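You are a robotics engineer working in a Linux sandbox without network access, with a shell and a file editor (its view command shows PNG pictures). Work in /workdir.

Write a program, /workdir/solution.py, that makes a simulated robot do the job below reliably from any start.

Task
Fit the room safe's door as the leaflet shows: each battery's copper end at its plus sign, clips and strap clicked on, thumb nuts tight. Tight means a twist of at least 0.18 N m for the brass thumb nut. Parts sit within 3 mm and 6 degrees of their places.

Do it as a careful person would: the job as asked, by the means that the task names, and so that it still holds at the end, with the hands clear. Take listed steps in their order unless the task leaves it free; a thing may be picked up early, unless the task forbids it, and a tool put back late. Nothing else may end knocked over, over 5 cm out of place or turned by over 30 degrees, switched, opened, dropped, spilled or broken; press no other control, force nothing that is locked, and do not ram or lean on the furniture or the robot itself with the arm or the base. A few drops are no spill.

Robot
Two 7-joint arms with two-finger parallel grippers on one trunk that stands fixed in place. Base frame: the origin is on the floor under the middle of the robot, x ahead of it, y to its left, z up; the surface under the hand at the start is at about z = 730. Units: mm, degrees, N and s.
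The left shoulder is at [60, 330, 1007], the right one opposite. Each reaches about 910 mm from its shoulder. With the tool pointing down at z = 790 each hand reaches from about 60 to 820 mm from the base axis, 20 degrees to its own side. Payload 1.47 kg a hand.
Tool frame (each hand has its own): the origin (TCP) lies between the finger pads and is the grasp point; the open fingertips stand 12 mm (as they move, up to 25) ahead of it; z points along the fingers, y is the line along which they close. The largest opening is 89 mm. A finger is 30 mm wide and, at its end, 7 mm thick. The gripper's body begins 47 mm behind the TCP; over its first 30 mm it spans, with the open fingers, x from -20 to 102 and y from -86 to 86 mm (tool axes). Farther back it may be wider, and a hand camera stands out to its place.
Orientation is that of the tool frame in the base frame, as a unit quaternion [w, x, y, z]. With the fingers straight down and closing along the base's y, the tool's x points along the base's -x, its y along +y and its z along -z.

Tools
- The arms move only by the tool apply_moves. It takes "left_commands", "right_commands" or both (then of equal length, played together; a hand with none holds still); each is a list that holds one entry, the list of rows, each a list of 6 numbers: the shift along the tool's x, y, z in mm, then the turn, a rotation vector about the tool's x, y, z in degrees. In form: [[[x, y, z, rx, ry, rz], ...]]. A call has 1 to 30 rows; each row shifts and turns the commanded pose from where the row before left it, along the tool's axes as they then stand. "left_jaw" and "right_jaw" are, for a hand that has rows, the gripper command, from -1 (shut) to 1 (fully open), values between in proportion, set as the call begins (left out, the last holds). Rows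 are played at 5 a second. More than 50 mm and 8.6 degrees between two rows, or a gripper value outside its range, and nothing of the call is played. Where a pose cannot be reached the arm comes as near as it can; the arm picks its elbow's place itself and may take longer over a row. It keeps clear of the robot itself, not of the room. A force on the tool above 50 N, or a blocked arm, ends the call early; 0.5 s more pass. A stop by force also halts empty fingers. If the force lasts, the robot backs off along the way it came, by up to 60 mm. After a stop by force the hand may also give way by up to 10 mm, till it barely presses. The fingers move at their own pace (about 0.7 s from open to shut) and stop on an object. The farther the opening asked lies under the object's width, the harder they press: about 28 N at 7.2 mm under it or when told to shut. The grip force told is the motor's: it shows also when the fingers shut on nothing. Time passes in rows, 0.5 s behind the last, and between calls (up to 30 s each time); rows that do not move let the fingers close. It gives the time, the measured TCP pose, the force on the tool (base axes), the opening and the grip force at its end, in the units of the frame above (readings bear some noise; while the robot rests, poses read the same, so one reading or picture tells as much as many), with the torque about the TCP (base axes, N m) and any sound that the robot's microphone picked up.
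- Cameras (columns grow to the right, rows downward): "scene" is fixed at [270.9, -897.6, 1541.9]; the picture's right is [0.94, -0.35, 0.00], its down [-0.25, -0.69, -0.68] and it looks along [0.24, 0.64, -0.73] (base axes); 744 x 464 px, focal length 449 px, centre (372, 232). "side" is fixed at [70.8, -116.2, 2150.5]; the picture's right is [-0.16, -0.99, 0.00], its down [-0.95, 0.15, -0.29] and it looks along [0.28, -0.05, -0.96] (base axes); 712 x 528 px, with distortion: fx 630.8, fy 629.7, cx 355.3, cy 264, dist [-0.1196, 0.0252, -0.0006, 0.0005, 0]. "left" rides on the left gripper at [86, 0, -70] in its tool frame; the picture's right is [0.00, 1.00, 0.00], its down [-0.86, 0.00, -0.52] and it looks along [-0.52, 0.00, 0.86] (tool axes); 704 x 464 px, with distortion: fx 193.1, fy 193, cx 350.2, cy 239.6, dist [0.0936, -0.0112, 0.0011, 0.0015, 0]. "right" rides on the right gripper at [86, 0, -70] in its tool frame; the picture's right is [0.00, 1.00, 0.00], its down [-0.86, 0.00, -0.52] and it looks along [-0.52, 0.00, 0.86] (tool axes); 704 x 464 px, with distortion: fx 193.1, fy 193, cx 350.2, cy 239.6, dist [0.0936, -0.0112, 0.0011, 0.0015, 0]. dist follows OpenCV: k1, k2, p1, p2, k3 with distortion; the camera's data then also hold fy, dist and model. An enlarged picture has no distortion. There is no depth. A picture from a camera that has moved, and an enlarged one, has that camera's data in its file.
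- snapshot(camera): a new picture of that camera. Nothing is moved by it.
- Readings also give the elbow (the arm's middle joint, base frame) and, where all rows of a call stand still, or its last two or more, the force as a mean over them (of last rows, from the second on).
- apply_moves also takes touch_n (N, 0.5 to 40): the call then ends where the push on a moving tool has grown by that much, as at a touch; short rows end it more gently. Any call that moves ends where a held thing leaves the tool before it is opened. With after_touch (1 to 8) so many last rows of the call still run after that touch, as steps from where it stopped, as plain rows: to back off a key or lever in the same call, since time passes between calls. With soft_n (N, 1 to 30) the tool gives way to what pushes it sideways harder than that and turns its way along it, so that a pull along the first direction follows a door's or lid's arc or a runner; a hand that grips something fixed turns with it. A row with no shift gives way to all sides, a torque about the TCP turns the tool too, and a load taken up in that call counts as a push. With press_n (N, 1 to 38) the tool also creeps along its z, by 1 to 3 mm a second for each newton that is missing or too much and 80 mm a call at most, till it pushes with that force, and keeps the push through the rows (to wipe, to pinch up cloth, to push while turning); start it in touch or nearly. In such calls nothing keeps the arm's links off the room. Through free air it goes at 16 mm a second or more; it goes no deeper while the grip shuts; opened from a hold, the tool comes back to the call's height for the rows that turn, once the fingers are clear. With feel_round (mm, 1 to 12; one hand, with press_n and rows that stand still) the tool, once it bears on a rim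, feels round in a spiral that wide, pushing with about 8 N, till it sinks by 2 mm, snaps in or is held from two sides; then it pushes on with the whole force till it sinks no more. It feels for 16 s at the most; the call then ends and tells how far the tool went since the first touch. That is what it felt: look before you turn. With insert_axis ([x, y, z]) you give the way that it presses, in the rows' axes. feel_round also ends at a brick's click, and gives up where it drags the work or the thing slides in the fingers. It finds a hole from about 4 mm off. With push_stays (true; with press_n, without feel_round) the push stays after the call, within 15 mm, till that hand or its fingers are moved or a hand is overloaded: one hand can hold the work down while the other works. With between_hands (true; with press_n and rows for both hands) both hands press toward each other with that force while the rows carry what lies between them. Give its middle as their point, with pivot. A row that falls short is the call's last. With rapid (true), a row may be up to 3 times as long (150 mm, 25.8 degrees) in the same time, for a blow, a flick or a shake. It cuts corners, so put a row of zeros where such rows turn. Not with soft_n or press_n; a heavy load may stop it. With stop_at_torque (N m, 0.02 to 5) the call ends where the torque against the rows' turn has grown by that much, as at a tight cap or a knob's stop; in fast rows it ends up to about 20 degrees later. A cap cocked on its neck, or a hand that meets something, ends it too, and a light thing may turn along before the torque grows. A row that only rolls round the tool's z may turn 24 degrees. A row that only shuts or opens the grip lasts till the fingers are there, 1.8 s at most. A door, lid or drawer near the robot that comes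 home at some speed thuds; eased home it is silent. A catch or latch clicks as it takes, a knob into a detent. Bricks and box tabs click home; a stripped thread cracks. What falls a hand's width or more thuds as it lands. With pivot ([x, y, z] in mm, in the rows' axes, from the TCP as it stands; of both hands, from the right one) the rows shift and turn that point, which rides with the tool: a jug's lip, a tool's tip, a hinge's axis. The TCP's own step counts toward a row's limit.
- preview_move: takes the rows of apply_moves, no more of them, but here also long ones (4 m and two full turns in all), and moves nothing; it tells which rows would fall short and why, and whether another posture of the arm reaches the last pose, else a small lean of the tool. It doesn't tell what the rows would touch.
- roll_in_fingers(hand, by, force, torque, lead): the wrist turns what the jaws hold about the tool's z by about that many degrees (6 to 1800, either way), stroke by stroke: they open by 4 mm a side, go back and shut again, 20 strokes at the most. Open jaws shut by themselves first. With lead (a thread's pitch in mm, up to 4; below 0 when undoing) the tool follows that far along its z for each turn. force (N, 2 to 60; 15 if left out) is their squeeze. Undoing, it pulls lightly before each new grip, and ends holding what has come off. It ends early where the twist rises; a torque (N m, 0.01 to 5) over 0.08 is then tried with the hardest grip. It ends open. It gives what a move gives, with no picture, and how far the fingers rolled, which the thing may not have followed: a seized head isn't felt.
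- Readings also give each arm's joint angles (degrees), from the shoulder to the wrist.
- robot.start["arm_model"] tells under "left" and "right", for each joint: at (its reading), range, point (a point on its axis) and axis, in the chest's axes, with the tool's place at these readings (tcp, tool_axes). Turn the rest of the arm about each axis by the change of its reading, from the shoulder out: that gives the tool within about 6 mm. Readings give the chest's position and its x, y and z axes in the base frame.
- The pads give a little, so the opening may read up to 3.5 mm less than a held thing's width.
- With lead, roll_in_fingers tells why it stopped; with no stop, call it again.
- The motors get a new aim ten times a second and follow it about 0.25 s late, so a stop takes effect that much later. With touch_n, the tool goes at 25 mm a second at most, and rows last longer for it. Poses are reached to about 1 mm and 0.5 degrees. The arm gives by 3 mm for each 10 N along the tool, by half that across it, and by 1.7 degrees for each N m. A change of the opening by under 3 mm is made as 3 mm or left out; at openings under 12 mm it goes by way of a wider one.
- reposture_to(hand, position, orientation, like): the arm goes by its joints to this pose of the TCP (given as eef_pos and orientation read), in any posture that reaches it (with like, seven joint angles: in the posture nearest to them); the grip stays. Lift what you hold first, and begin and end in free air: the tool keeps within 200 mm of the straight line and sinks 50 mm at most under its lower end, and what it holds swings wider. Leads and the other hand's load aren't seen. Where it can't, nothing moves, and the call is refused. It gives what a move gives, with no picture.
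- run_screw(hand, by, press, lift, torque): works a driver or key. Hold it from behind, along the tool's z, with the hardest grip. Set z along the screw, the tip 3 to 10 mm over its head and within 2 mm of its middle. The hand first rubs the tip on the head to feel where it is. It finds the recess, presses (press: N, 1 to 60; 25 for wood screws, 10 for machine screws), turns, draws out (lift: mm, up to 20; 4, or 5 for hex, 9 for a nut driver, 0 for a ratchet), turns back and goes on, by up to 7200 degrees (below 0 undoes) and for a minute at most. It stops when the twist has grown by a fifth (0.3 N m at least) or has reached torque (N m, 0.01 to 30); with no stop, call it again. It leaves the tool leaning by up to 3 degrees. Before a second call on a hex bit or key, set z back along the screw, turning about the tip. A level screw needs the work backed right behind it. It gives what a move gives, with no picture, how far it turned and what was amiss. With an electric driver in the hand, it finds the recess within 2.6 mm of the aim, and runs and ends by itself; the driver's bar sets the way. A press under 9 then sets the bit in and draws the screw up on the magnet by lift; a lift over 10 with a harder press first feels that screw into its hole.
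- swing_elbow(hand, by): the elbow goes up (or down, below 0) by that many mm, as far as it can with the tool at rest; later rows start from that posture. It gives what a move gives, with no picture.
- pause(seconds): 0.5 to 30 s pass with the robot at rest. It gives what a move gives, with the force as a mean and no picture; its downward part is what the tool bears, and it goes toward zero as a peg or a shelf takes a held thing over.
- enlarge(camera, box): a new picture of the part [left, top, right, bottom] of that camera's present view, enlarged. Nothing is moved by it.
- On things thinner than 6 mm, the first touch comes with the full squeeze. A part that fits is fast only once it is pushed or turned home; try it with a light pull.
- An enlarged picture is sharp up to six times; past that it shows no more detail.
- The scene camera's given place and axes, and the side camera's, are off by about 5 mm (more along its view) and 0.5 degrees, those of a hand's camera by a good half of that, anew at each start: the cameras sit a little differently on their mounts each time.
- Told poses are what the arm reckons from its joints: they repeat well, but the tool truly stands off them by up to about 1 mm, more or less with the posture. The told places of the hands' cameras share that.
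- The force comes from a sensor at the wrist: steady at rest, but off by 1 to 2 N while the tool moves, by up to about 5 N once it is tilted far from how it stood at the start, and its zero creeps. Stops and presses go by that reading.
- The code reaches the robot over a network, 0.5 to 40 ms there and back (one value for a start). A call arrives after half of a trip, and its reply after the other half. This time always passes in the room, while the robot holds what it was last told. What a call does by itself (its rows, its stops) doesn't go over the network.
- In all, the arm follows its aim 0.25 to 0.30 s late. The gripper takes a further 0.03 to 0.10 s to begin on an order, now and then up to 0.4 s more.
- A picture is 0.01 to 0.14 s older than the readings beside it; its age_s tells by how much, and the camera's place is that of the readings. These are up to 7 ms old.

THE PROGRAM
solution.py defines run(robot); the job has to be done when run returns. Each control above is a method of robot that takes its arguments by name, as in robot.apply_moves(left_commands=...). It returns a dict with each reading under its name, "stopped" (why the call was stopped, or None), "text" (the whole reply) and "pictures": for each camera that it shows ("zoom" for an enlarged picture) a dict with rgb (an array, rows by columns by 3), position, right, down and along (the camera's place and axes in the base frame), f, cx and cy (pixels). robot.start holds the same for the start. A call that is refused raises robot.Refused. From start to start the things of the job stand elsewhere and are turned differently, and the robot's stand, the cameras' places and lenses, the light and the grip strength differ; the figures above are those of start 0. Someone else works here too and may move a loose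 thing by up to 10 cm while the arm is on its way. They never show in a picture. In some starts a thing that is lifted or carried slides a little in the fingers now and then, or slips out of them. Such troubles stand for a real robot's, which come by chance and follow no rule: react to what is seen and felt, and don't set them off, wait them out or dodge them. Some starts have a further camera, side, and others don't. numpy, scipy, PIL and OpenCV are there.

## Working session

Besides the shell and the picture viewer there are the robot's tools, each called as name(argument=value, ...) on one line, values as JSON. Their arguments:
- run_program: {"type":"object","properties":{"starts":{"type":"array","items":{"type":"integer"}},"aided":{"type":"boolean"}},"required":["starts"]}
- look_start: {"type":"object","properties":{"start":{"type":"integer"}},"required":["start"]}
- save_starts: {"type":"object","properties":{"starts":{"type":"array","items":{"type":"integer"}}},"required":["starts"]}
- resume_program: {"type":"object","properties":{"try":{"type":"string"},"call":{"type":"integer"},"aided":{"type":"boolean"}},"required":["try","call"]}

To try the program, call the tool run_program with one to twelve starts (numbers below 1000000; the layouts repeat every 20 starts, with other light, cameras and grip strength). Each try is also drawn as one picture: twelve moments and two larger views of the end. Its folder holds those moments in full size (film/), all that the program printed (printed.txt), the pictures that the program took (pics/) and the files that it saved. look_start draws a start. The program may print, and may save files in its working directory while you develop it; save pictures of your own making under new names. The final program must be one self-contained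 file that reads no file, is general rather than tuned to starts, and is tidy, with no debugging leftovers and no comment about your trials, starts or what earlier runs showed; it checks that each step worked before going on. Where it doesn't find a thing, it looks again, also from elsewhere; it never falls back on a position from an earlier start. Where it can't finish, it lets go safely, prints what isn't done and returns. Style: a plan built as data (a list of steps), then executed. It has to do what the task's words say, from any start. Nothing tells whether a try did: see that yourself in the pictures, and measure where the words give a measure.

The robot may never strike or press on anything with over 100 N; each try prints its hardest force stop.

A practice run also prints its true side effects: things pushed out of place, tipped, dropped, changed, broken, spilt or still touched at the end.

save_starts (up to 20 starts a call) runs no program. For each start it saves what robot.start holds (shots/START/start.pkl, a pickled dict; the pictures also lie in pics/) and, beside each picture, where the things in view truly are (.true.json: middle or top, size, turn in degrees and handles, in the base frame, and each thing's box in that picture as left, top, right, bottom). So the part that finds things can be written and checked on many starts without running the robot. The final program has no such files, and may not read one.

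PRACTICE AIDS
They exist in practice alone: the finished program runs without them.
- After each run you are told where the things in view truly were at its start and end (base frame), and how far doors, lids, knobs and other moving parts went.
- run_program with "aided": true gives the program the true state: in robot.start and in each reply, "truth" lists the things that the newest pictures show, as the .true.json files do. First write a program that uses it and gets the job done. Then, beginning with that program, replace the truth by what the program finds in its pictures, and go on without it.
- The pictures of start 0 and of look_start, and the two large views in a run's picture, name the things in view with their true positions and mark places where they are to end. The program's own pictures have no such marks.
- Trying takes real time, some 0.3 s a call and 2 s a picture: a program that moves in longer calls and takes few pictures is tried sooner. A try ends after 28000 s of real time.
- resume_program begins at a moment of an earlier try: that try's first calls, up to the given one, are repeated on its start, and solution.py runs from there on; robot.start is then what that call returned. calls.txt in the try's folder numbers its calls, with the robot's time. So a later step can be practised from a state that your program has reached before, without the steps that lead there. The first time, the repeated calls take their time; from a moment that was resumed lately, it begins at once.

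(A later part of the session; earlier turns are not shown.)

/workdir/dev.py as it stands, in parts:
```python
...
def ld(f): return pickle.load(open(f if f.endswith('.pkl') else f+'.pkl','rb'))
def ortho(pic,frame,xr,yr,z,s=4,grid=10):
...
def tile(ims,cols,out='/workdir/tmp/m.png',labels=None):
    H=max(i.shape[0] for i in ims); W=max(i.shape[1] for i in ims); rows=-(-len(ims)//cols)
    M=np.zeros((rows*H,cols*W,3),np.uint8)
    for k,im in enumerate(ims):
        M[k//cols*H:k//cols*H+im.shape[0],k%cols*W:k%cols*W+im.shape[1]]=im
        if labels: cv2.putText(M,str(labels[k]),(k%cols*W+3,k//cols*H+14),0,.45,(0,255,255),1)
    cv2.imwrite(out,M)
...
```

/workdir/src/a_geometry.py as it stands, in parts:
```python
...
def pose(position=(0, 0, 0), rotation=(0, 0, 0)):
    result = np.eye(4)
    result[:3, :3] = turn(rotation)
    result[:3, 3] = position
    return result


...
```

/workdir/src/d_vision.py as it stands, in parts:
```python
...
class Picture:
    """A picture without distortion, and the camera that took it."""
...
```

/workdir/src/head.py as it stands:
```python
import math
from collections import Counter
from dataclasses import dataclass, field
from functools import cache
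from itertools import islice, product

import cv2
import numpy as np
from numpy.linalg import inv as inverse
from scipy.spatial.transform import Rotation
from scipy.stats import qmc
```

```bash
cd /workdir && cat src/h_work.py t7.py t3.py t8.py truth.py
```

```text
# ---------------------------------------------------------------- the work

@dataclass(frozen=True)
class Step:
    """One part to fit."""
    kind: Kind
    seat: tuple  # x, y, z and yaw in the door's frame. With no yaw, the plus sign tells it.
    lead: float  # So far over its seat the part may first meet something.
    finish: str = "rest"
    drop: float = 0.0  # So far over its seat the fingers have to let go.


SURVEY = (("left", (570, 150), 19), ("left", (450, 150), 0), ("right", (570, -600), 19),
          ("right", (450, -600), 0), ("right", (450, -230), 0), ("right", (570, -230), 19))


def note(*words):
    pass


class Fitter:
    """Carries out the steps, with the right hand; the left one only brings parts into its reach."""

    def __init__(self, robot, plan):
        self.arms = {name: Arm(robot, name) for name in ("left", "right")}
        self.arm = self.arms["right"]
        self.bench = Bench(Counter(step.kind for step in plan))
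        self.planner = Planner(self.bench)
        self.plus = {}

    # Looking

    def survey(self):
        pictures, last = [], None
        for name, (x, y), pitch in SURVEY:
            arm, tool = self.arms[name], lens_pose((x, y, 1190), 0, pitch)
            if arm is not last:
                if last:
                    last.go(last.berth)
                arm.reposture(tool)
                arm.calibrate()
                arm.set_width(89)
            else:
                arm.go(tool)
            pictures.append(arm.look())
            last = arm
        self.bench.find_fixtures(pictures)
        self.bench.find_parts(pictures)
        note("survey", [(t.kind.name, t.frame[:2, 3].round(), round(t.score, 2)) for t in self.bench.fixtures() + self.bench.loose])

    def see_door(self, picture, leeway=(2, 2, 1.5, 0.3, 0.3, 0.6), load=()):
        """Fit the door to a near picture, most exactly where the camera looks."""
        bench = self.bench
        pivot = bench.door.frame.copy()
        pivot[:3, 3] = picture.on_table(np.array(picture.rgb.shape[1::-1]) / 2)
        others = [thing.solid for thing in bench.fitted] + [bench.leaflet.solid, *load]
        frame, score = fit(DOOR.shape, bench.door.frame, [picture], leeway, others, pivot)
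        note("  door", round(score, 2), (inverse(bench.door.frame) @ frame)[:3, 3].round(2), turn_of(inverse(bench.door.frame) @ frame).round(2), frame[2, 3].round(2))
        if score < 0.35:
            raise Trouble("the door isn't where it was")
        bench.move_door(frame)

    def read_plus_signs(self):
        """Look at the door from near, and see at which end of each slot the yellow plus is."""
        arm, bench = self.arm, self.bench
        target = bench.door.frame @ flat(-90, 0, 90)
        for yaw in sorted(range(0, 360, 30), key=lambda yaw: abs(arm.wrist_turn(hand_pose(target[:3, 3], yaw)))):
            tool = hand_pose(target[:3, 3] - bearing(yaw) * 60 + UP * 25, yaw)
            if self.planner.has_room(arm, tool, 20, 0, 5):
                break
        arm.go(*self.planner.route(arm, tool))
        picture = arm.look_at(carry(bench.door.frame, [(-145, -50, 5), (-145, 50, 5), (-30, 50, 5), (-30, -50, 5)]), 10)
        self.see_door(picture, (6, 6, 2, 0.3, 0.3, 1.5))
        for y in (-33, -11, 11, 33):
            yellow = []
            for side in (1, -1):
                patch = [(-110 + side * x, y + dy, 7.4) for x in np.arange(13, 20, 0.4) for dy in np.arange(-2.6, 2.7, 0.4)]
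                colours = np.log(sample(picture.rgb, picture.project(carry(bench.door.frame, patch))) + 8.0)
                yellow.append(np.percentile(colours[:, 0] - colours[:, 2], 90))
            note("  plus", y, np.round(yellow, 2))
            self.plus[y] = 0 if yellow[0] > yellow[1] else 180

    def see_part(self, arm, part):
        """Look at a part on the table from near, and note exactly where it lies."""
        picture = arm.look_at(carry(part.frame, part.kind.shape.hull[::5]), 22)
        others = self.bench.near(part.frame, 120, part)
        leeway = (6, 6, 0.8, 0.3, 0.3, min(7, part.kind.period / 2))
        start = part.frame
        if part.kind.rough is not part.kind.shape:
            part.frame, _ = fit(part.kind.rough, part.frame, [picture], (6, 6, 0.8, 0.3, 0.3, 0), others)
            leeway = (1, 1, 0.8, 0.3, 0.3, part.kind.period / 2)
        part.frame, part.score = fit(part.kind.shape, part.frame, [picture], leeway, others)
        note("  see", part.kind.name, round(part.score, 2), (inverse(start) @ part.frame)[:3, 3].round(1), turn_of(inverse(start) @ part.frame).round(1))
        record("see", picture, part.kind, part.frame)
        if part.score < 0.4:
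            raise Trouble(f"the {part.kind.name} isn't where it was")
        part.frame = flat(*part.frame[:3, 3], heading(part.frame[:3, 0]))

    def see_load(self, arm, picture):
        """Note how the part sits in the fingers now."""
        shape, frame = arm.load.kind.shape, picture.tool @ arm.held
        pads = picture.tool @ pose((0, 0, fingertip(arm.read("width")) - 4))
        steady = fit(shape, frame, [picture], (0.5, 0.5, 0.5, 0.5, 0.5, 0.7), pivot=pads)
        slid = fit(shape, frame, [picture], (7, 1, 7, 2, 14, 3), pivot=pads)
        frame, score = slid if slid[1] > steady[1] + 0.05 else steady
        change = inverse(picture.tool @ arm.held) @ frame
        note("  load", round(steady[1], 2), round(slid[1], 2), change[:3, 3].round(2), turn_of(change).round(2), arm.read("width"))
        record("load", picture, arm.load.kind, frame)
        if score < 0.35:
            raise Trouble(f"the {arm.load.kind.name} has slipped")
        arm.held = inverse(picture.tool) @ frame

    # Handling

    def make_way(self, arm):
        """Park the other arm."""
        for other in self.arms.values():
            if other is not arm and not np.allclose(other.aim, other.berth, atol=5):
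                high = self.planner.cruising(other, other.aim)
                high[2, 3] = max(high[2, 3], other.berth[2, 3] - 60)
                other.go(high, other.berth)

    def travel(self, arm, goal, **options):
        self.make_way(arm)
        if np.allclose(arm.aim, arm.berth, atol=5):
            high = goal.copy()
            high[2, 3] = arm.berth[2, 3] - 60
            if arm.reaches(high):
                arm.go(*self.planner.route(arm, high), **options)
        arm.go(*self.planner.route(arm, goal), **options)

    def take(self, arm, part, hold):
        play = self.planner.play_to_take(arm, part, hold)
        self.travel(arm, raised(part.frame @ hold.tool, CRUISE - 10), width=hold.width + play)
        self.see_part(arm, part)
        tool = part.frame @ hold.tool
        if arm.move(raised(tool, 28)) or arm.move(tool, step=5, touch_n=6):
            arm.move(raised(tool, CRUISE))
            raise Trouble(f"the fingers met something on their way to the {part.kind.name}")
        arm.set_width(hold.width - 10)
        note("  grip", hold.width, play, arm.read("width"), arm.read("grip_force"), arm.read("contact_force"), arm.read("joint angles"))
        if not -4.5 < arm.read("width") - hold.width < 2:
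            arm.set_width(hold.width + play)
            arm.move(raised(tool, CRUISE))
            raise Trouble(f"the fingers didn't close on the {part.kind.name}")
        picture = arm.look_at(carry(part.frame, part.kind.shape.hull[::5]), 8)
        pads = picture.tool @ pose((0, 0, fingertip(hold.width)))
        pads = flat(*pads[:3, 3], heading(picture.tool[:3, 1]) + 90)
        frame, score = fit(part.kind.shape, part.frame, [picture], (2, 3, 0.8, 0.5, 0.5, min(4, part.kind.period)), pivot=pads)
        arm.load, arm.held = part, inverse(picture.tool) @ frame
        change = inverse(hold.tool @ arm.held)
        note("  held", round(score, 2), "vs plan", (hold.tool @ arm.held)[:3, 3].round(2), turn_of(hold.tool @ arm.held).round(1), "moved", (inverse(pads) @ frame)[:3, 3].round(2) - (inverse(pads) @ part.frame)[:3, 3].round(2))
        record("held", picture, part.kind, frame)
        self.bench.loose.remove(part)

    def let_go(self, arm, play):
        """Open the fingers and lift them clear; gives the part, as it was last held."""
        part, arm.load = arm.load, None
        part.frame = arm.measured() @ arm.held
        arm.set_width(arm.read("width") + 1.5 + play)
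        arm.go(raised(arm.aim, CRUISE - 10), step=25)
        return part

    def set_down(self, arm, frame):
        tool = frame @ inverse(arm.held)
        self.travel(arm, raised(tool, 8))
        arm.move(raised(tool, -3), step=2, touch_n=3)
        part = self.let_go(arm, 10)
        part.frame = frame
        self.bench.loose.append(part)

    def seat_of(self, step, turned=np.eye(4)):
        x, y, z, yaw = step.seat
        return self.bench.door.frame @ flat(x, y, z, self.plus[y] if yaw is None else yaw)

    def line_up(self, seat, height):
        """Bring the load exactly over a seat, given in the door's frame, by pictures of both."""
        arm, bench = self.arm, self.bench
        for k in range(1, 4):
            goal = raised(bench.door.frame @ seat, height)
            hull = arm.load.kind.shape.hull[::5]
            picture = arm.look_at(carry(arm.measured() @ arm.held, hull), 25)
            self.see_load(arm, picture)
            self.see_door(picture, load=[(arm.load.kind.shape, picture.tool @ arm.held)])
            record("door", picture, DOOR, bench.door.frame)
            goal, now = raised(bench.door.frame @ seat, height), picture.tool @ arm.held
            miss = np.linalg.norm((carry(goal, hull) - carry(now, hull))[:, :2], axis=1).max()
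            note("  line", round(miss, 2), (inverse(goal) @ now)[:3, 3].round(2), turn_of(inverse(goal) @ now).round(2))
            fix = inverse(arm.aim) @ goal @ inverse(now) @ arm.aim
            arm.go(arm.aim @ pose(fix[:3, 3] / k, turn_of(fix) / k))
        return height

    def insert(self, step, seat):
        arm, bench = self.arm, self.bench
        height = step.lead + 5
        self.travel(arm, raised(bench.door.frame @ seat, height) @ inverse(arm.held))
        height = self.line_up(seat, height)
        arm.heard = ""
        stopped = arm.move(raised(arm.aim, -height + step.drop - (0 if step.drop else 4)), step=2.5, touch_n=10)
        left = (inverse(bench.door.frame @ seat) @ arm.measured() @ arm.held)[:3, 3]
        note("  down", left.round(2), arm.read("contact_force"), bool(stopped), [l for l in arm.heard.split("\n") if "heard" in l])
        if step.finish == "click":
            for force in (12, 15, 18, 21, 24, 28):
                if "snap" in arm.heard or "click" in arm.heard.lower(): break
                stopped = arm.move(raised(arm.aim, -14), step=1, touch_n=force)
                left = (inverse(bench.door.frame @ seat) @ arm.measured() @ arm.held)[:3, 3]
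                note("  push", force, left.round(2), arm.read("contact_force"), bool(stopped), [l for l in arm.heard.split("\n") if "heard" in l])
        if step.finish == "screw":
            for _ in range(2):
                r = arm.call("roll_in_fingers", hand=arm.name, by=1800, force=15, torque=0.28, lead=1.0)
                note("  roll", [l for l in arm.reading["text"].split("\n") if not l.startswith(("left_", "chest"))], list(arm.reading))
                arm.aim = arm.measured()
        part = self.let_go(arm, RELEASE - 1.5)
        picture = arm.look_at(carry(bench.door.frame @ seat, step.kind.shape.hull[::5]), 25)
        self.see_door(picture, load=[(step.kind.shape, bench.door.frame @ seat)])
        part.frame, score = fit(step.kind.shape, bench.door.frame @ seat, [picture], (2, 2, 4, 3, 3, min(4, step.kind.period)), bench.solids())
        change = inverse(bench.door.frame @ seat) @ part.frame
        note("  seated", round(score, 2), change[:3, 3].round(2), turn_of(change).round(1))
        record("seated", picture, part.kind, part.frame)
        bench.fitted.append(part)

    def carry_out(self, step):
        arm, bench = self.arm, self.bench
        seat = self.seat_of(step)
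        parts = sorted((part for part in bench.loose if part.kind is step.kind), key=lambda part: apart(part.frame, seat))
        part = parts[0]
        choice = self.planner.direct(arm, part, raised(seat, step.drop))
        if not choice:
            other, hold, frame = self.planner.ferry(self.arms.values(), arm, part, raised(seat, step.drop))
            note(" ferry", other.name, hold.width, hold.cost, frame[:2, 3])
            self.take(other, part, hold)
            self.set_down(other, frame)
            choice = self.planner.direct(arm, part, raised(seat, step.drop))
        hold, seat = choice
        seat = inverse(bench.door.frame) @ raised(seat, -step.drop)
        self.take(arm, part, hold)
        self.insert(step, seat)


PLAN = [
    Step(BAR, (113.5, 48, 9, 0), 18.5),
    Step(BAR, (113.5, -48, 9, 0), 18.5),
    Step(CLIP, (123, 48, 17.5, 0), 10, "click"),
    Step(CLIP, (123, -48, 17.5, 0), 10, "click"),
    Step(YOKE, (71.7, 0, 26.8, 0), 12.7),
    Step(BARREL, (-50, 70, 5, 0), 9),
    Step(MOTOR, (-8.8, 34, 5, 0), 5),
    Step(SMALL_GEAR, (20, -33, 7, 6), 18),
    Step(LARGE_GEAR, (20, 4, 7, 0), 18),
    Step(BOARD, (-34, -50, 11, 0), 7),
    *(Step(BATTERY, (-110, y, 7.4, None), 9.5, drop=4.2) for y in (33, 11, -11, -33)),
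    Step(STRAP, (-110, 0, 10.8, 0), 11.5, "click", drop=2.6),
    Step(BRIDGE, (20, 0, 27, 0), 13.5),
    Step(NUT, (20, 72, 31, 0), 9.5, "screw"),
    Step(NUT, (20, -72, 31, 0), 9.5, "screw"),
]
from dev import *
import time
KN={k.name:k for k in (DOOR,LEAFLET,RACK,BAR,CLIP,YOKE,BARREL,MOTOR,SMALL_GEAR,LARGE_GEAR,BOARD,BATTERY,STRAP,BRIDGE,NUT)}
class R: pass
def make(i,things):
    r=R(); r.start=ld(f'shots/{i}/start.pkl'); f=Fitter(r,PLAN); B=f.bench
    for n,F in things:
        t=Thing(KN[n],F)
        if n=='door': B.door=t
        elif n=='leaflet': B.leaflet=t
        else:
            if n=='battery rack': B.rack=t
            else: B.loose.append(t)
            B.ground=cv2.convexHull(np.vstack([B.ground,footprint(t)]))
    f.plus={33:0,11:180,-11:0,-33:180}; return f
if __name__=='__main__':
  for i,things in ld('tmp/benches.pkl').items():
    f=make(i,things); B=f.bench; arm=f.arm; out=[]; t0=time.time()
    for a in f.arms.values(): a.aim=a.berth
    def goto(a,T):
        try: w=f.planner.route(a,T); a.aim=T; return '' if len(w)<=3 else '~'
        except Trouble: a.aim=T; return '!ROUTE'
    for s in PLAN:
        seat=f.seat_of(s); part=min((p for p in B.loose if p.kind is s.kind),key=lambda p:apart(p.frame,seat)); txt=s.kind.name.split()[-1]
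        c=f.planner.direct(arm,part,raised(seat,s.drop))
        if not c:
            r=f.planner.ferry(f.arms.values(),arm,part,raised(seat,s.drop))
            if not r: out.append(txt+':NOFERRY'); B.loose.remove(part); continue
            txt+='[%s%.0f]'%(r[0].name[0],r[1].cost)+goto(r[0],part.frame@r[1].tool); part.frame=r[2]; txt+=goto(r[0],part.frame@r[1].tool); c=f.planner.direct(arm,part,raised(seat,s.drop))
        txt+=':%.0f/%d'%(c[0].cost,f.planner.play_to_take(arm,part,c[0]))+goto(arm,part.frame@c[0].tool); arm.load=part; arm.held=inverse(c[0].tool); txt+=goto(arm,c[1]@c[0].tool); arm.load=None
        out.append(txt); B.loose.remove(part); part.frame=raised(c[1],-s.drop); B.fitted.append(part)
    print(i,'%.0fs'%(time.time()-t0),' '.join(out),flush=True)
from dev import *
import time,truth
WANT=Counter({BAR:2,CLIP:2,YOKE:1,BARREL:1,MOTOR:1,SMALL_GEAR:1,LARGE_GEAR:1,BOARD:1,BATTERY:4,STRAP:1,BRIDGE:1,NUT:2})
NAME={'guide clip':'clip','worm motor':'motor','double-a battery':'battery'}
if __name__=='__main__':
  ims=[]; FM=ld('tmp/fing.pkl')[1]; N=CAMERA_IN_TOOL; Bs={}
  for n,i in enumerate((0,5,7,11,13,14,15,17)):
    D=ld(f'runs/008_start{i}/data.pkl'); M={h:inverse(N)@inverse(FM[2*n+k])@N for k,h in enumerate(('right','left'))}
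    P=[Picture(d,M[d['hand']],[fingers(round(d['width']))]) for k,d in D.items() if k[0]=='s']
    t=time.time(); B=Bench(WANT); B.find_fixtures(P); t1=time.time(); B.find_parts(P)
    err=[]
    for tr in truth.things(i):
        c=[th for th in B.loose if th.kind.name==NAME.get(tr['name'],tr['name'])]
        if c:
            th=min(c,key=lambda th:np.hypot(*(th.frame[:2,3]-tr['centre'][:2]))); err.append(np.hypot(*(th.frame[:2,3]-tr['centre'][:2])))
            if th.kind.period>90 and abs(wrap(turn_of(th.frame)[2]-tr['yaw'],th.kind.period))>3: print('yaw',tr['name'],turn_of(th.frame),tr['yaw'])
    print(i,'%.1f %.1f'%(t1-t,time.time()-t1),'door %.2f leaf %.2f rack %.2f'%(B.door.score,B.leaflet.score,B.rack.score),[k.name for k in B.lacking()],'err',np.sort(err)[-3:],'low',[(t.kind.name,round(t.score,2)) for t in sorted(B.loose,key=lambda t:t.score)[:3]])
    im=np.full((400,620,3),40,np.uint8)
    for th in B.fixtures()+B.loose: cv2.polylines(im,[(np.array([400,900])-footprint(th)[:,0,::-1]).astype(np.int32)//2],True,(255,255,255))
    for x,y in B.free_spots(40): cv2.circle(im,(int(400-y)//2,int(900-x)//2),1,(0,255,0))
    ims.append(im); Bs[i]=[(t.kind.name,t.frame) for t in B.fixtures()+B.loose]
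  tile(ims,3); pickle.dump(Bs,open('tmp/benches.pkl','wb'))
from dev import *
D=ld('runs/012_start13/hand.pkl'); ims=[]
for d,r in D:
    p=Picture(d); w,x,y,z=r['right_orientation']; T=pose(r['right_eef_pos']); T[:3,:3]=Rotation.from_quat([x,y,z,w]).as_matrix()
    im=overlay(p,[],gamma=.5)
    for S in (HAND_BODY,fingers(round(r['right_width']))):
        for u,v in p.project(carry(T,S.hull[::2])): cv2.circle(im,(int(u),int(v)),0,(0,0,255),-1)
    ims.append(im)
tile(ims,2)
import json,glob
def things(i):
    out={}
    for c in ['scene','right','left','side']:
        try: t=json.load(open(f'/workdir/shots/{i}/pics/000_{c}.true.json'))['things']
        except FileNotFoundError: continue
        for x in t: out[(x['name'],tuple(x['centre']))]=x
    return list(out.values())
```

```bash
cd /workdir && ls runs/003* runs/003*/pics runs/012* | head -80; nproc; free -g
```

```text
runs/003_start0:
calls.txt
door0.pkl
door0.png
door2z.pkl
door2z.png
door2zl.pkl
door2zl.png
door2zr.pkl
door2zr.png
doorz.pkl
doorz.png
doorzl.pkl
doorzl.png
doorzm.pkl
doorzm.png
doorzn.pkl
doorzn.png
doorzr.pkl
doorzr.png
film
film.png
leaf00.pkl
leaf00.png
leaf01.pkl
leaf01.png
leaf02.pkl
leaf02.png
leaf10.pkl
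leaf10.png
leaf11.pkl
leaf11.png
leaf12.pkl
leaf12.png
leaf20.pkl
leaf20.png
leaf21.pkl
leaf21.png
leaf22.pkl
leaf22.png
pics
printed.txt
r1.pkl
r1.png
solution.py

runs/003_start0/pics:
000_left.json
000_left.png
000_right.json
000_right.png
000_scene.json
000_scene.png
000_side.json
000_side.png
002_right.json
002_right.png
003_zoom.json
003_zoom.png
004_zoom.json
004_zoom.png
005_zoom.json
005_zoom.png
006_zoom.json
006_zoom.png
007_zoom.json
007_zoom.png
008_zoom.json
008_zoom.png
009_zoom.json
009_zoom.png
010_zoom.json
010_zoom.png
011_zoom.json
011_zoom.png
015_right.json
015_right.png
016_zoom.json
016_zoom.png
017_zoom.json
2
               total        used        free      shared  buff/cache   available
Mem:               3           0           3           0           0           3
Swap:              0           0           0
```

View /workdir/start0/pics/000_side.png

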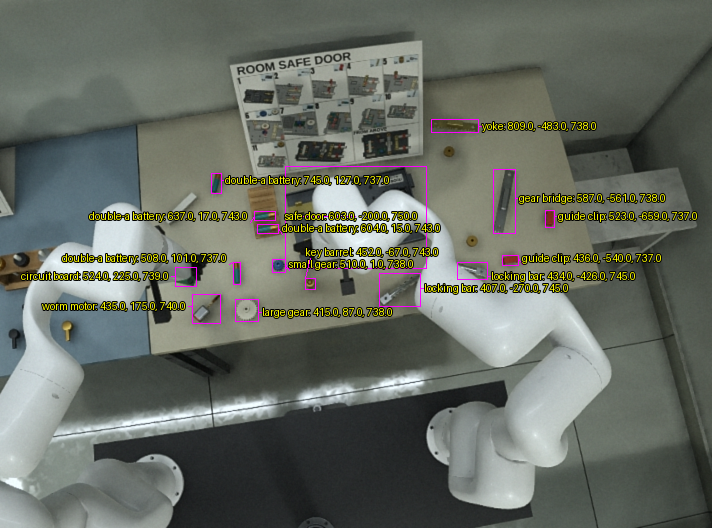

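```bash
cd /workdir && cat x_tmp.py && python t8.py && python -c "
from dev import *
D=ld('runs/012_start13/hand.pkl')
for d,r in D: print(d['rgb'].shape, d['position'], d['along'], r['right_eef_pos'], r['right_orientation'], r['right_width'])
"
```

```text
import pickle
def run(robot):
    def pr(r): print(r['stopped'],'|',[l for l in r['text'].split('\n') if not l.startswith(('left_','chest','right_ori','right_elb'))]); return r
    pr(robot.start)
    pr(robot.roll_in_fingers(hand='right',by=1800,force=15,torque=0.28,lead=1.0))
    pr(robot.apply_moves(right_commands=[[[0,0,0,0,0,-20]]*5]))
    pr(robot.apply_moves(right_commands=[[[0,0,0,0,0,0]]*3],right_jaw=-1))
    pr(robot.apply_moves(right_commands=[[[0,0,0,0,0,1]]*20],stop_at_torque=0.25))
    pr(robot.pause(seconds=0.5))
    pr(robot.apply_moves(right_commands=[[[0,0,0,0,0,1]]*4]))
    pr(robot.pause(seconds=0.5))
    pr(robot.apply_moves(right_commands=[[[0,0,0,0,0,0]]],right_jaw=-.1))
    r=pr(robot.apply_moves(right_commands=[[[0,0,-40,0,0,0]]*4]))
    def q(T):
        x,y,z,w=Rotation.from_matrix(T[:3,:3]).as_quat().tolist(); return [w,x,y,z]
    R=hand_pose((420,-120,950),0); robot.reposture_to(hand='right',position=R[:3,3].tolist(),orientation=q(R),like=[30,15,0,100,0,65,30])
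    L=lens_pose((420,170,1060),-90,65); robot.reposture_to(hand='left',position=L[:3,3].tolist(),orientation=q(L))
    out=[]
    for turn_,jaw in ((0,-.6),(90,-.6),(0,1),(90,-.6)):
        r=robot.apply_moves(right_commands=[[[0,0,0,0,0,turn_/5]]*5],right_jaw=jaw)
        r2=robot.enlarge(camera='left',box=[174,20,526,252]); out.append((r2['pictures']['zoom'],{k:v for k,v in r.items() if k.startswith('right')}))
    pickle.dump(out,open('hand.pkl','wb'))
(461, 704, 3) [ 420.6  171.  1059.6] [ 0.   -0.72 -0.69] [420.2, -120.2, 950.1] [-0.003, 1.0, 0.002, 0.001] 18.4
(461, 704, 3) [ 420.6  171.  1059.6] [ 0.   -0.72 -0.69] [420.0, -120.4, 949.8] [0.001, -0.706, 0.708, 0.002] 18.4
(461, 704, 3) [ 420.6  171.  1059.6] [ 0.   -0.72 -0.69] [420.0, -120.2, 949.9] [0.001, -0.706, 0.708, 0.001] 88.8
(461, 704, 3) [ 420.7  170.9 1059.6] [ 0.   -0.72 -0.7 ] [420.0, -120.0, 949.6] [0.0, -0.001, 1.0, -0.002] 17.6
```

View /workdir/tmp/m.png

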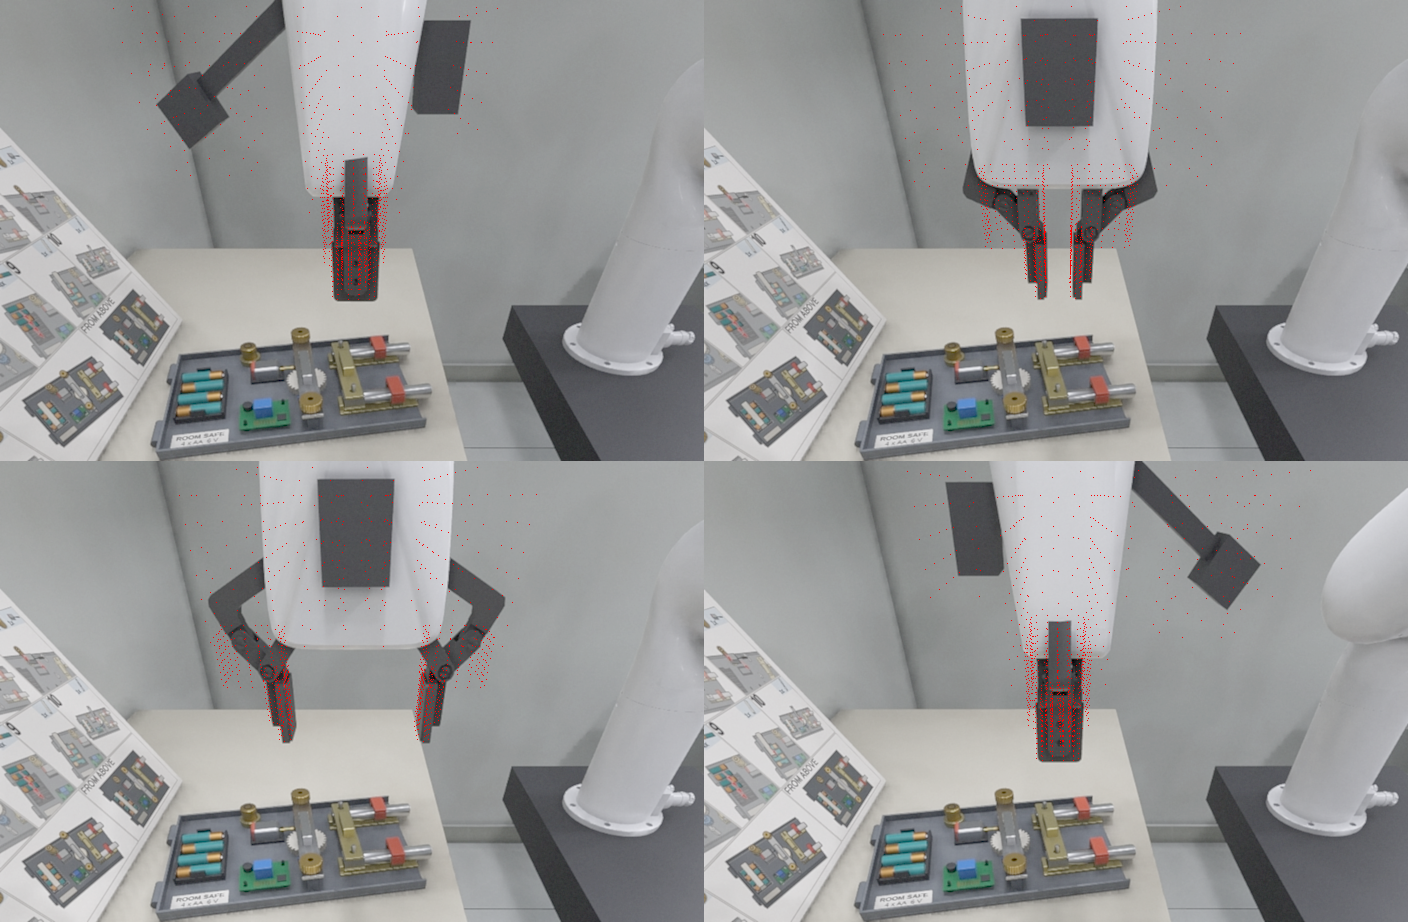

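```bash
cd /workdir && cat > t8b.py <<'E'
from dev import *
D=ld('runs/012_start13/hand.pkl'); ims=[]
for k,(d,r) in enumerate(D[:3]):
    p=Picture(d); w,x,y,z=r['right_orientation']; T=pose(r['right_eef_pos']); T[:3,:3]=Rotation.from_quat([x,y,z,w]).as_matrix()
    F=np.eye(4)
    if k==0: F[:3,:3]=np.array([[1,0,0],[0,0,-1],[0,1,0]]).T
    else: F[:3,:3]=np.array([[0,1,0],[0,0,-1],[-1,0,0]]).T
    ims.append(ortho(p,T@F,(-100,130) if k==0 else (-100,100),(-40,170),0,s=2.4,grid=10))
tile(ims,3)
E
python t8b.py
```

```text
(no output)
```

View /workdir/tmp/m.png

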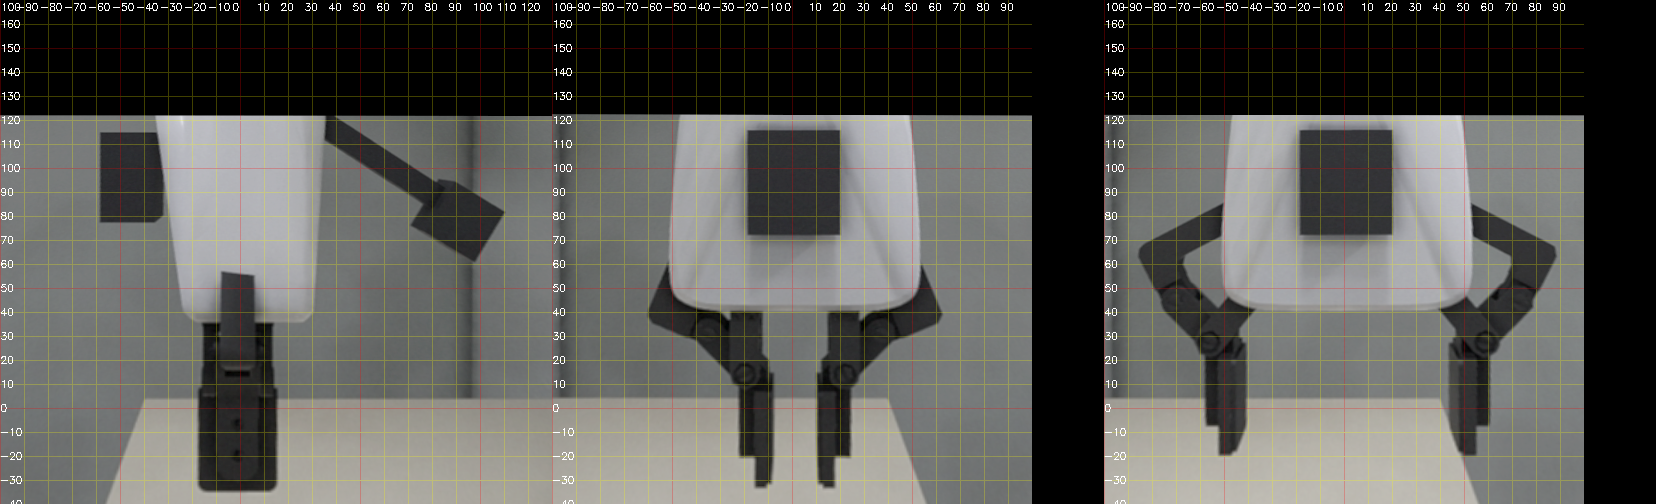

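```bash
cd /workdir && cat redoor.py | head -60; echo ------; cat refit.py | head -80; cat x_collect.py
```

```text
from refit import *
from doorfit import door
DP=dict(pz=5,L=150,Wd=95,rz=14.8,rt=3,gy=48,gx0=54,gw=27,gz=8.8,sx=56.2,st=4.2,sw=18,sz=16.7,rx=71.7,rl=25,ry=11.2,rtk=2.8,rz2=13.7,cx=123,cl=15.6,cy=11.5,ct=3.7,cz=27.3,
 px=20,py=72,hr=7.1,hz=27,sr=2.96,stz=40.5,g1x=20,g1y=4,g2x=20,g2y=-33,wr=7,wz=7,pr=2.9,pinz=24.8,kx=-52,ky=71.7,kr=14,ki=11,kz=13.8,
 mx=-30,my=34,ml=44,mw=31,mil=37.4,miw=25.4,mz=9.8,bx=-34,by=-50,bdx=22,bdy=15,br=4.4,br2=2.9,bz=11,bpr=1.9,bpz=18,
 hx=-110,hy=0,hp=22,hfz=7.4,dl=43.9,dw=8,hl=58,hw=88,het=3,hez=16.7,hst=3.2,hsz=13.6,dvw=5.7,dvz=13,tl=17.8,ty=42.5,tt=2.9,tz=22.3,lx=-107.9,ly=-72,ll=62.3,lw=20.3,hgx=-155,hgr=5.9,hgz=7,hgy=58,hgl=34)
obs=[]
for run in RUNS[:4]:
    L=ld(run+'/log.pkl'); fitted=[]
    for i,e in enumerate(L):
        if e['tag']=='seated': fitted.append((KN[e['kind']].shape,e['frame']))
        if e['tag']=='door' and L[i+1]['tag']=='seated':
            obs.append((getpic(run,e['n']),e['frame'],fitted+[(KN[L[i-1]['kind']].shape,L[i-1]['frame'])],(1,1,1.5,.3,.3,.5)))
    f=[e for e in L if e['tag']=='door'][0]['frame']
    obs.append((getpic(run,11),f,[],(3,3,2,.3,.3,.5)))
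par,F=refit(door,DP,[],obs,[1,.7,.5])
obs=[(o[0],f,o[2],o[3]) for o,f in zip(obs,F)]
par,F=refit(door,DP,[k for k in DP if k not in('L','gy','py','pz')],obs,[.7,.5,.35,.25,.2])
pickle.dump(par,open('tmp/door5.pkl','wb'))
------
from dimfit import *
def refit(build,par,free,obs,spreads,par_sd=1.5):
    """obs: (picture, frame, others, sd6)"""
    p0=dict(par); K=len(free); own=np.zeros((len(obs),6))
    for sp in spreads:
        S=build(par); Sd=[]
        for k in free:
            for e in (1e-4,-1e-4):
                s=build({**par,k:par[k]+e})
                if len(s.edges)==len(S.edges): break
            Sd.append((s,e))
        data=[]
        for i,(p,f0,others,sd6) in enumerate(obs):
            frame=f0@pose(own[i,:3],own[i,3:])
            eye=carry(inverse(frame),p.camera[:3,3]); P,T,W,keep=raw(S,eye); keep&=W>0
            keep[keep]=~p.screened(carry(frame,P[keep]),others); keep[keep]=~S.hides(P[keep]+unit(eye-P[keep])*1.5,eye,-.1)
            if keep.sum()<10: continue
            Pw=carry(frame,P[keep]); sd,o,s=p.edges_near(Pw,T[keep]@frame[:3,:3].T,max(2.5*sp,.8))
            A=np.stack([(((raw(s2,eye)[0]-P)[keep]@frame[:3,:3].T)*sd).sum(1)/e for s2,e in Sd],1) if K else np.zeros((len(Pw),0))
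            data.append((i,A,twist_rows(Pw,sd,frame),o,s,W[keep],np.array(sd6,float)))
        x=np.zeros(K); y=np.zeros_like(own); cur=np.array([par[k]-p0[k] for k in free])
        for _ in range(4):
            H=np.eye(K)/par_sd**2; g=-(cur+x)/par_sd**2; back=[]; T=0;Wt=0;R=0
            for i,A,B,o,s,W,sd6 in data:
                r,t=likeliest(o-(A@x+B@y[i])[:,None],s,sp); w=t*W/(sp*3)**2; T+=(t*W).sum(); Wt+=W.sum(); R+=(t*W*r*r).sum()
                C=np.linalg.inv(B.T@(B*w[:,None])+np.diag(1/sd6**2)); E=A.T@(B*w[:,None]); b=B.T@(w*r)-(own[i]+y[i])/sd6**2
                H+=A.T@(A*w[:,None])-E@C@E.T; g+=A.T@(w*r)-E@C@b; back.append((i,C,E,b))
            dx=np.linalg.solve(H,g) if K else x; x=x+dx
            for i,C,E,b in back: y[i]+=C@(b-E.T@dx)
        par={**par,**{k:par[k]+x[j] for j,k in enumerate(free)}}; own+=y
    sd=np.sqrt(np.diag(np.linalg.inv(H))) if K else []
    print('n %d trust %.2f rms %.3f'%(len(data),T/Wt,(R/T)**.5),'own mean',own.mean(0),'sd',own.std(0))
    print('  '+' '.join(f'{k}={par[k]:.2f}'+('?' if sd[j]>.15 else '') for j,k in enumerate(free)),flush=True)
    return par,[o[1]@pose(w[:3],w[3:]) for o,w in zip(obs,own)]
RUNS=[f'runs/011_start{s}' for s in (14,13,5,2)]+[f'runs/009_start{s}' for s in (15,)]
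def part_obs(name,runs=RUNS,most=40):
    obs=[]
    for run in runs:
        L=ld(run+'/log.pkl')
        for i,e in enumerate(L):
            if e['kind']!=name: continue
            f=e['frame']
            if e['tag'] in('see','held'): obs.append((run,e['n'],flat(f[0,3],f[1,3],729.6,heading(f[:3,0])),(3,3,.5,.2,.2,2)))
            elif e['tag']=='load' and L[i-1]['tag']=='held':
                obs.append((run,e['n'],e['camera']@inverse(L[i-1]['camera'])@flat(*L[i-1]['frame'][:2,3],729.6,heading(L[i-1]['frame'][:3,0])),(2,2,.8,.5,.5,1)))
    obs=obs[::1+len(obs)//most] if len(obs)>most else obs
    return [(getpic(r,n),f,(),sd) for r,n,f,sd in obs]
def bar(p):
    p=NS(p); s=Shape(1.5)
    s.box((p.x0+p.hl/2,0),(p.hl,p.hw),0,p.hz,bevel=p.b); s.rod((p.px,0),p.pr,p.hz,p.pz,bevel=.7,foot=False)
    s.rod((0,0),p.r,p.x0+p.hl,p.x1,bevel=p.rb,frame=pose((0,0,p.az),(0,90,0)),foot=False); return s
def staple(p):
    p=NS(p); s=Shape(1)
    s.box((0,0),(p.w,p.l),p.h-p.t,p.h,bevel=p.b)
    for k in (1,-1): s.box((0,k*(p.l-p.lt)/2),(p.w,p.lt),0,p.h-p.b,bevel=p.b)
    return s
def plate(p):
    p=NS(p); s=Shape(1.5)
    s.box((0,0),(p.w,p.l),0,p.t,bevel=.2); s.box((0,0),(p.rw,p.rl),p.t,p.h,bevel=p.b,foot=False)
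    for k in (1,-1): s.circle((0,k*p.hy),p.hr,p.t)
    return s
def gear(n):
  def f(p):
    p=NS(p); s=Shape(1)
    s.rod((0,0),p.root,0,p.t,weight=0)
    for i in range(n): s.prism([(p.root-.3,-p.wr),(p.tip,-p.wt),(p.tip,p.wt),(p.root-.3,p.wr)],0,p.t,frame=flat(0,0,0,360*i/n))
    s.rod((0,0),p.r,p.t,p.h,bevel=.2,foot=False); s.circle((0,0),p.hr,p.h); return s
  return f
def nut(p):
    p=NS(p); s=Shape(1)
    s.rod((0,0),6,0,p.z,weight=0).rod((0,0),p.r,p.z,p.h,bevel=.3); s.circle((0,0),p.hr,p.h); return s
def motor(p):
    p=NS(p); s=Shape(1.2); A=pose((0,0,p.az),(0,90,0))
    s.box(((p.x0+p.x1)/2,0),(p.x1-p.x0,p.w),0,p.h,bevel=p.b); s.box((p.x0-p.cl/2,0),(p.cl,p.cw),p.az-p.ch/2,p.az+p.ch/2,bevel=1.)
    s.rod((0,0),p.sr,p.x1,p.w0,frame=A,foot=False); s.rod((0,0),p.wr,p.w0,p.w1,frame=A,weight=.5); return s
from partfit import barrel,board,batt
P={'locking bar':(bar,dict(x0=-54,hl=24.6,hw=18,hz=17.8,px=-41.8,pr=2.85,pz=30.5,r=8.8,x1=54.2,az=9,b=.5,rb=1.),['x0','hw','az']),
'clip':(staple,dict(w=15.9,l=33.6,h=15,t=4,lt=3,b=.8),['l']),
'strap':(staple,dict(w=18,l=94.4,h=14.3,t=4,lt=3,b=.8),['w']),
'yoke':(plate,dict(w=22,l=120,t=3.3,rw=14,rl=40,h=17.4,hy=48,hr=4.2,b=1.),['hy']),
import pickle
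def looking(eye, yaw, pitch):
    tool = hand_pose((0,0,0), yaw, lean_toward(yaw, pitch + 12))
    return shifted(tool, np.array(eye) - carry(tool, CAMERA_IN_TOOL[:3,3]))
def run(robot):
    A={h:Arm(robot,h) for h in ('left','right')}
    out={}
    def shot(a,name,box):
        d=dict(a.enlarge(box)); d['tool']=a.measured(); d['hand']=a.name; d['width']=a.read('width'); d['joints']=a.read('joint angles'); out[name]=d
        if a.reading['stopped']: print(name,a.reading['stopped'])
    B=[350-176,50,350+176,282]
    for h,ys in (('left',[150]),('right',[-600,-230])):
        a=A[h]
        for i,y in enumerate(ys):
            for j,(x,p) in enumerate([(570,19),(450,0)][::-1 if i else 1]):
                T=looking((x,y,1190),0,p)
                if i==0 and j==0: a.reposture(T)
                else: a.move(T)
                shot(a,f's{y}_{x}',B)
                if i==0 and j==0:
                    shot(a,h+'_f89',[240,260,460,370])
                    a.set_width(20); shot(a,h+'_f20',[290,250,410,330])
                    a.set_width(50); shot(a,h+'_f50',[275,250,425,350])
                    a.set_width(89)
        if h=='left':
            a.move(hand_pose((380,480,1100),20))
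    pickle.dump(out,open('data.pkl','wb'))
```

```bash
cd /workdir && python -c "
import pickle
p=pickle.load(open('tmp/door5.pkl','rb')); print(' '.join(f'{k}={v:.2f}' for k,v in p.items()))
"; sed -n '/^def door/,/^def [a-z]*(/p' doorfit.py | head -50; sed -n '/^def barrel/,/^def [ac-z]/p;/^def board/,/^def /p' partfit.py | head -40; tail -22 refit.py
```

```text
pz=5.00 L=150.00 Wd=95.10 rz=14.73 rt=2.93 gy=48.00 gx0=53.95 gw=26.94 gz=8.82 sx=56.37 st=4.33 sw=17.87 sz=16.73 rx=71.57 rl=25.01 ry=11.16 rtk=2.95 rz2=13.94 cx=123.05 cl=15.34 cy=11.44 ct=3.86 cz=27.59 px=19.99 py=72.00 hr=7.04 hz=27.04 sr=2.95 stz=40.36 g1x=20.03 g1y=4.03 g2x=20.02 g2y=-33.03 wr=6.94 wz=7.14 pr=2.96 pinz=24.54 kx=-52.01 ky=72.14 kr=13.92 ki=10.35 kz=13.70 mx=-29.96 my=34.07 ml=43.91 mw=31.17 mil=37.36 miw=25.47 mz=9.88 bx=-34.00 by=-50.00 bdx=22.00 bdy=15.01 br=4.40 br2=2.93 bz=10.97 bpr=1.94 bpz=17.97 hx=-110.00 hy=0.02 hp=21.99 hfz=7.25 dl=43.80 dw=8.01 hl=58.06 hw=88.07 het=2.87 hez=16.84 hst=3.33 hsz=13.80 dvw=5.73 dvz=13.77 tl=17.96 ty=42.55 tt=2.93 tz=22.34 lx=-107.97 ly=-72.00 ll=62.16 lw=20.17 hgx=-155.06 hgr=5.88 hgz=6.91 hgy=57.98 hgl=34.04
def door(p):
    p=NS(p); s=Shape(3)
    s.box((0,0),(2*p.L,2*p.Wd),0,p.pz,weight=0)
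    s.outline([(p.L,-p.Wd+4),(p.L,p.Wd-4)],p.pz,.5)
    for k in (1,-1):
        s.box((0,k*(p.Wd-p.rt/2)),(2*p.L,p.rt),0,p.rz,bevel=.3,weight=.5)
        s.box(((p.gx0+p.L)/2,k*p.gy),(p.L-p.gx0,p.gw),p.pz,p.gz,bevel=.3,foot=False)
        s.box((p.sx,k*p.gy),(p.st,p.sw),p.gz,p.sz,bevel=.3,foot=False)
        for j in (1,-1):
            s.box((p.rx,k*p.gy+j*p.ry),(p.rl,p.rtk),p.gz,p.rz2,bevel=.3,foot=False)
            s.box((p.cx,k*p.gy+j*p.cy),(p.cl,p.ct),p.gz,p.cz,bevel=.3,foot=False)
            c=(p.bx+k*p.bdx,p.by+j*p.bdy)
            s.rod(c,p.br if k==j else p.br2,p.pz,p.bz)
            if k==j: s.rod(c,p.bpr,p.bz,p.bpz,bevel=.7,foot=False)
        s.prism([np.array([p.px,k*p.py])+bearing(30+60*i)[:2]*p.hr for i in range(6)],p.pz,p.hz)
        s.rod((p.px,k*p.py),p.sr,p.hz,p.stz,bevel=.7,foot=False)
        s.box((p.hx+k*(p.hl-p.het)/2,p.hy),(p.het,p.hw),p.pz,p.hez,bevel=.3,weight=.5)
        s.box((p.hx,p.hy+k*(p.hw-p.hst)/2),(p.hl-2*p.het,p.hst),p.pz,p.hsz,bevel=.3,weight=.5)
        s.box((p.hx,p.hy+k*p.ty),(p.tl,p.tt),p.hsz,p.tz,bevel=.3,weight=.5,foot=False)
        s.rod((-p.hgz,k*p.hgy),p.hgr,-p.hgl/2,p.hgl/2,frame=pose((p.hgx,k*p.hgy,p.hgz),(90,0,0))@pose((p.hgz,-k*p.hgy,0)),weight=.5)
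    s.box((-p.L+p.rt/2,0),(p.rt,2*p.Wd),0,p.rz,bevel=.3,weight=.5)
    for c in ((p.g1x,p.g1y),(p.g2x,p.g2y)):
        s.rod(c,p.wr,p.pz,p.wz,foot=False); s.rod(c,p.pr,p.wz,p.pinz,bevel=.7,foot=False)
    s.rod((p.kx,p.ky),p.kr,p.pz,p.kz,bevel=.3); s.circle((p.kx,p.ky),p.ki,p.kz)
    s.box((p.mx,p.my),(p.ml,p.mw),p.pz,p.mz,bevel=.3); s.outline(rect((p.mx,p.my),(p.mil,p.miw)),p.mz)
    for i in range(4):
        s.outline(rect((p.hx,p.hy+(i-1.5)*p.hp),(p.dl+.6,p.dw+.6)),p.hfz,.5); s.outline(rect((p.hx,p.hy+(i-1.5)*p.hp),(p.dl-.6,p.dw-.6)),p.hfz,.5)
    for i in range(3): s.box((p.hx,p.hy+(i-1)*p.hp),(p.hl-2*p.het,p.dvw),p.hfz,p.dvz,bevel=.3,weight=.5,foot=False)
    s.outline(rect((p.lx,p.ly),(p.ll,p.lw)),p.pz+.2)
    return s
if __name__=='__main__':
    D=[ld(f'runs/006_start0/d{k}') for k in range(16) if k!=8]
    F=flat(602.5,-194.5,730,95)
    par,F,M,pics=dimfit(door,DP,[],D,F,np.eye(4),[4,4,3,3,2,2,1.5],True)
    free=[k for k in DP if k not in('L',)]
    par,F,M,pics=dimfit(door,par,free,D,F,M,[2,1.5,1.5,1,1,.7,.7,.5,.5,.35,.35,.25],True,pics=pics,cam_sd=(.4,.08))
    pickle.dump((par,F,M),open('tmp/door.pkl','wb'))
    S=door(par); tile([overlay(pics[i],[(S,F)],1.35) for i in (3,5,8,12)],2)
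def barrel(p):
    p=NS(p); s=Shape(1)
    s.rod((0,0),p.r,0,p.z1,bevel=.5); s.rod((0,0),p.R,p.z1,p.h,bevel=.8); s.circle((0,0),p.r1,p.h); s.circle((0,0),p.r2,p.h); return s
def nut(p):
def board(p):
    p=NS(p); s=Shape(1.2)
    s.box((0,0),(p.l,p.w),0,p.t); s.box((p.rx,p.ry),(p.rl,p.rw),p.t,p.h,bevel=.6); s.rod((p.cx,p.cy),p.cr,p.t,p.cz,bevel=.5)
    s.box((p.qx,p.qy),(p.q,p.q),p.t,p.qz)
    for k in (1,-1): s.circle((k*p.hx,k*p.hy),p.hr,p.t)
    return s
def batt(p):
def motor(p):
    p=NS(p); s=Shape(1.2); A=pose((0,0,p.az),(0,90,0))
    s.box(((p.x0+p.x1)/2,0),(p.x1-p.x0,p.w),0,p.h,bevel=p.b); s.box((p.x0-p.cl/2,0),(p.cl,p.cw),p.az-p.ch/2,p.az+p.ch/2,bevel=1.)
    s.rod((0,0),p.sr,p.x1,p.w0,frame=A,foot=False); s.rod((0,0),p.wr,p.w0,p.w1,frame=A,weight=.5); return s
from partfit import barrel,board,batt
P={'locking bar':(bar,dict(x0=-54,hl=24.6,hw=18,hz=17.8,px=-41.8,pr=2.85,pz=30.5,r=8.8,x1=54.2,az=9,b=.5,rb=1.),['x0','hw','az']),
'clip':(staple,dict(w=15.9,l=33.6,h=15,t=4,lt=3,b=.8),['l']),
'strap':(staple,dict(w=18,l=94.4,h=14.3,t=4,lt=3,b=.8),['w']),
'yoke':(plate,dict(w=22,l=120,t=3.3,rw=14,rl=40,h=17.4,hy=48,hr=4.2,b=1.),['hy']),
'gear bridge':(plate,dict(w=23.6,l=168,t=3.8,rw=12,rl=56,h=17.4,hy=72,hr=3.95,b=1.),['hy']),
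'key barrel':(barrel,dict(r=10,R=10.9,z1=20.5,h=25.4,r1=5.95,r2=3.7),[]),
'thumb nut':(nut,dict(r=12.6,z=3.4,h=13.6,hr=3.2),[]),
'small gear':(gear(15),dict(root=11.45,tip=14,wr=1.45,wt=.75,t=9.8,r=6.8,h=16.9,hr=3.27),[]),
'large gear':(gear(28),dict(root=22.25,tip=24.85,wr=1.45,wt=.75,t=9.8,r=6.8,h=16.9,hr=3.27),[]),
'motor':(motor,dict(x0=-36,x1=-3.4,w=24,h=20,b=3,cl=3,cw=20,ch=16,az=10,sr=1.15,w0=14,w1=38.5,wr=3.85),['w','az','w1']),
'circuit board':(board,dict(l=58,w=44,t=1.5,rx=0,ry=0,rl=20,rw=16,h=18,cx=-19,cy=12,cr=5.9,cz=8.9,qx=19.4,qy=-10.4,q=11,qz=3.2,hx=22,hy=15,hr=2.75),['l']),
'battery':(batt,dict(r=7,x0=-25,x1=23.3,bx=8.5,nr=2.8,x2=24.8),['x0','r'])}
if __name__=='__main__':
    for name in sys.argv[1:] or P:
        b,par,fix=P[name]; obs=part_obs(name); print(name,end=' ')
        par,F=refit(b,par,[k for k in par if k not in fix],obs,[1,.7,.5,.35,.25,.2])
        S=b(par); tile([cv2.resize(overlay(obs[i][0],[(S,F[i])]),None,fx=.9,fy=.9,interpolation=cv2.INTER_AREA) for i in range(min(4,len(obs)))],2,f'tmp/fit_{name.split()[-1]}.png')
```

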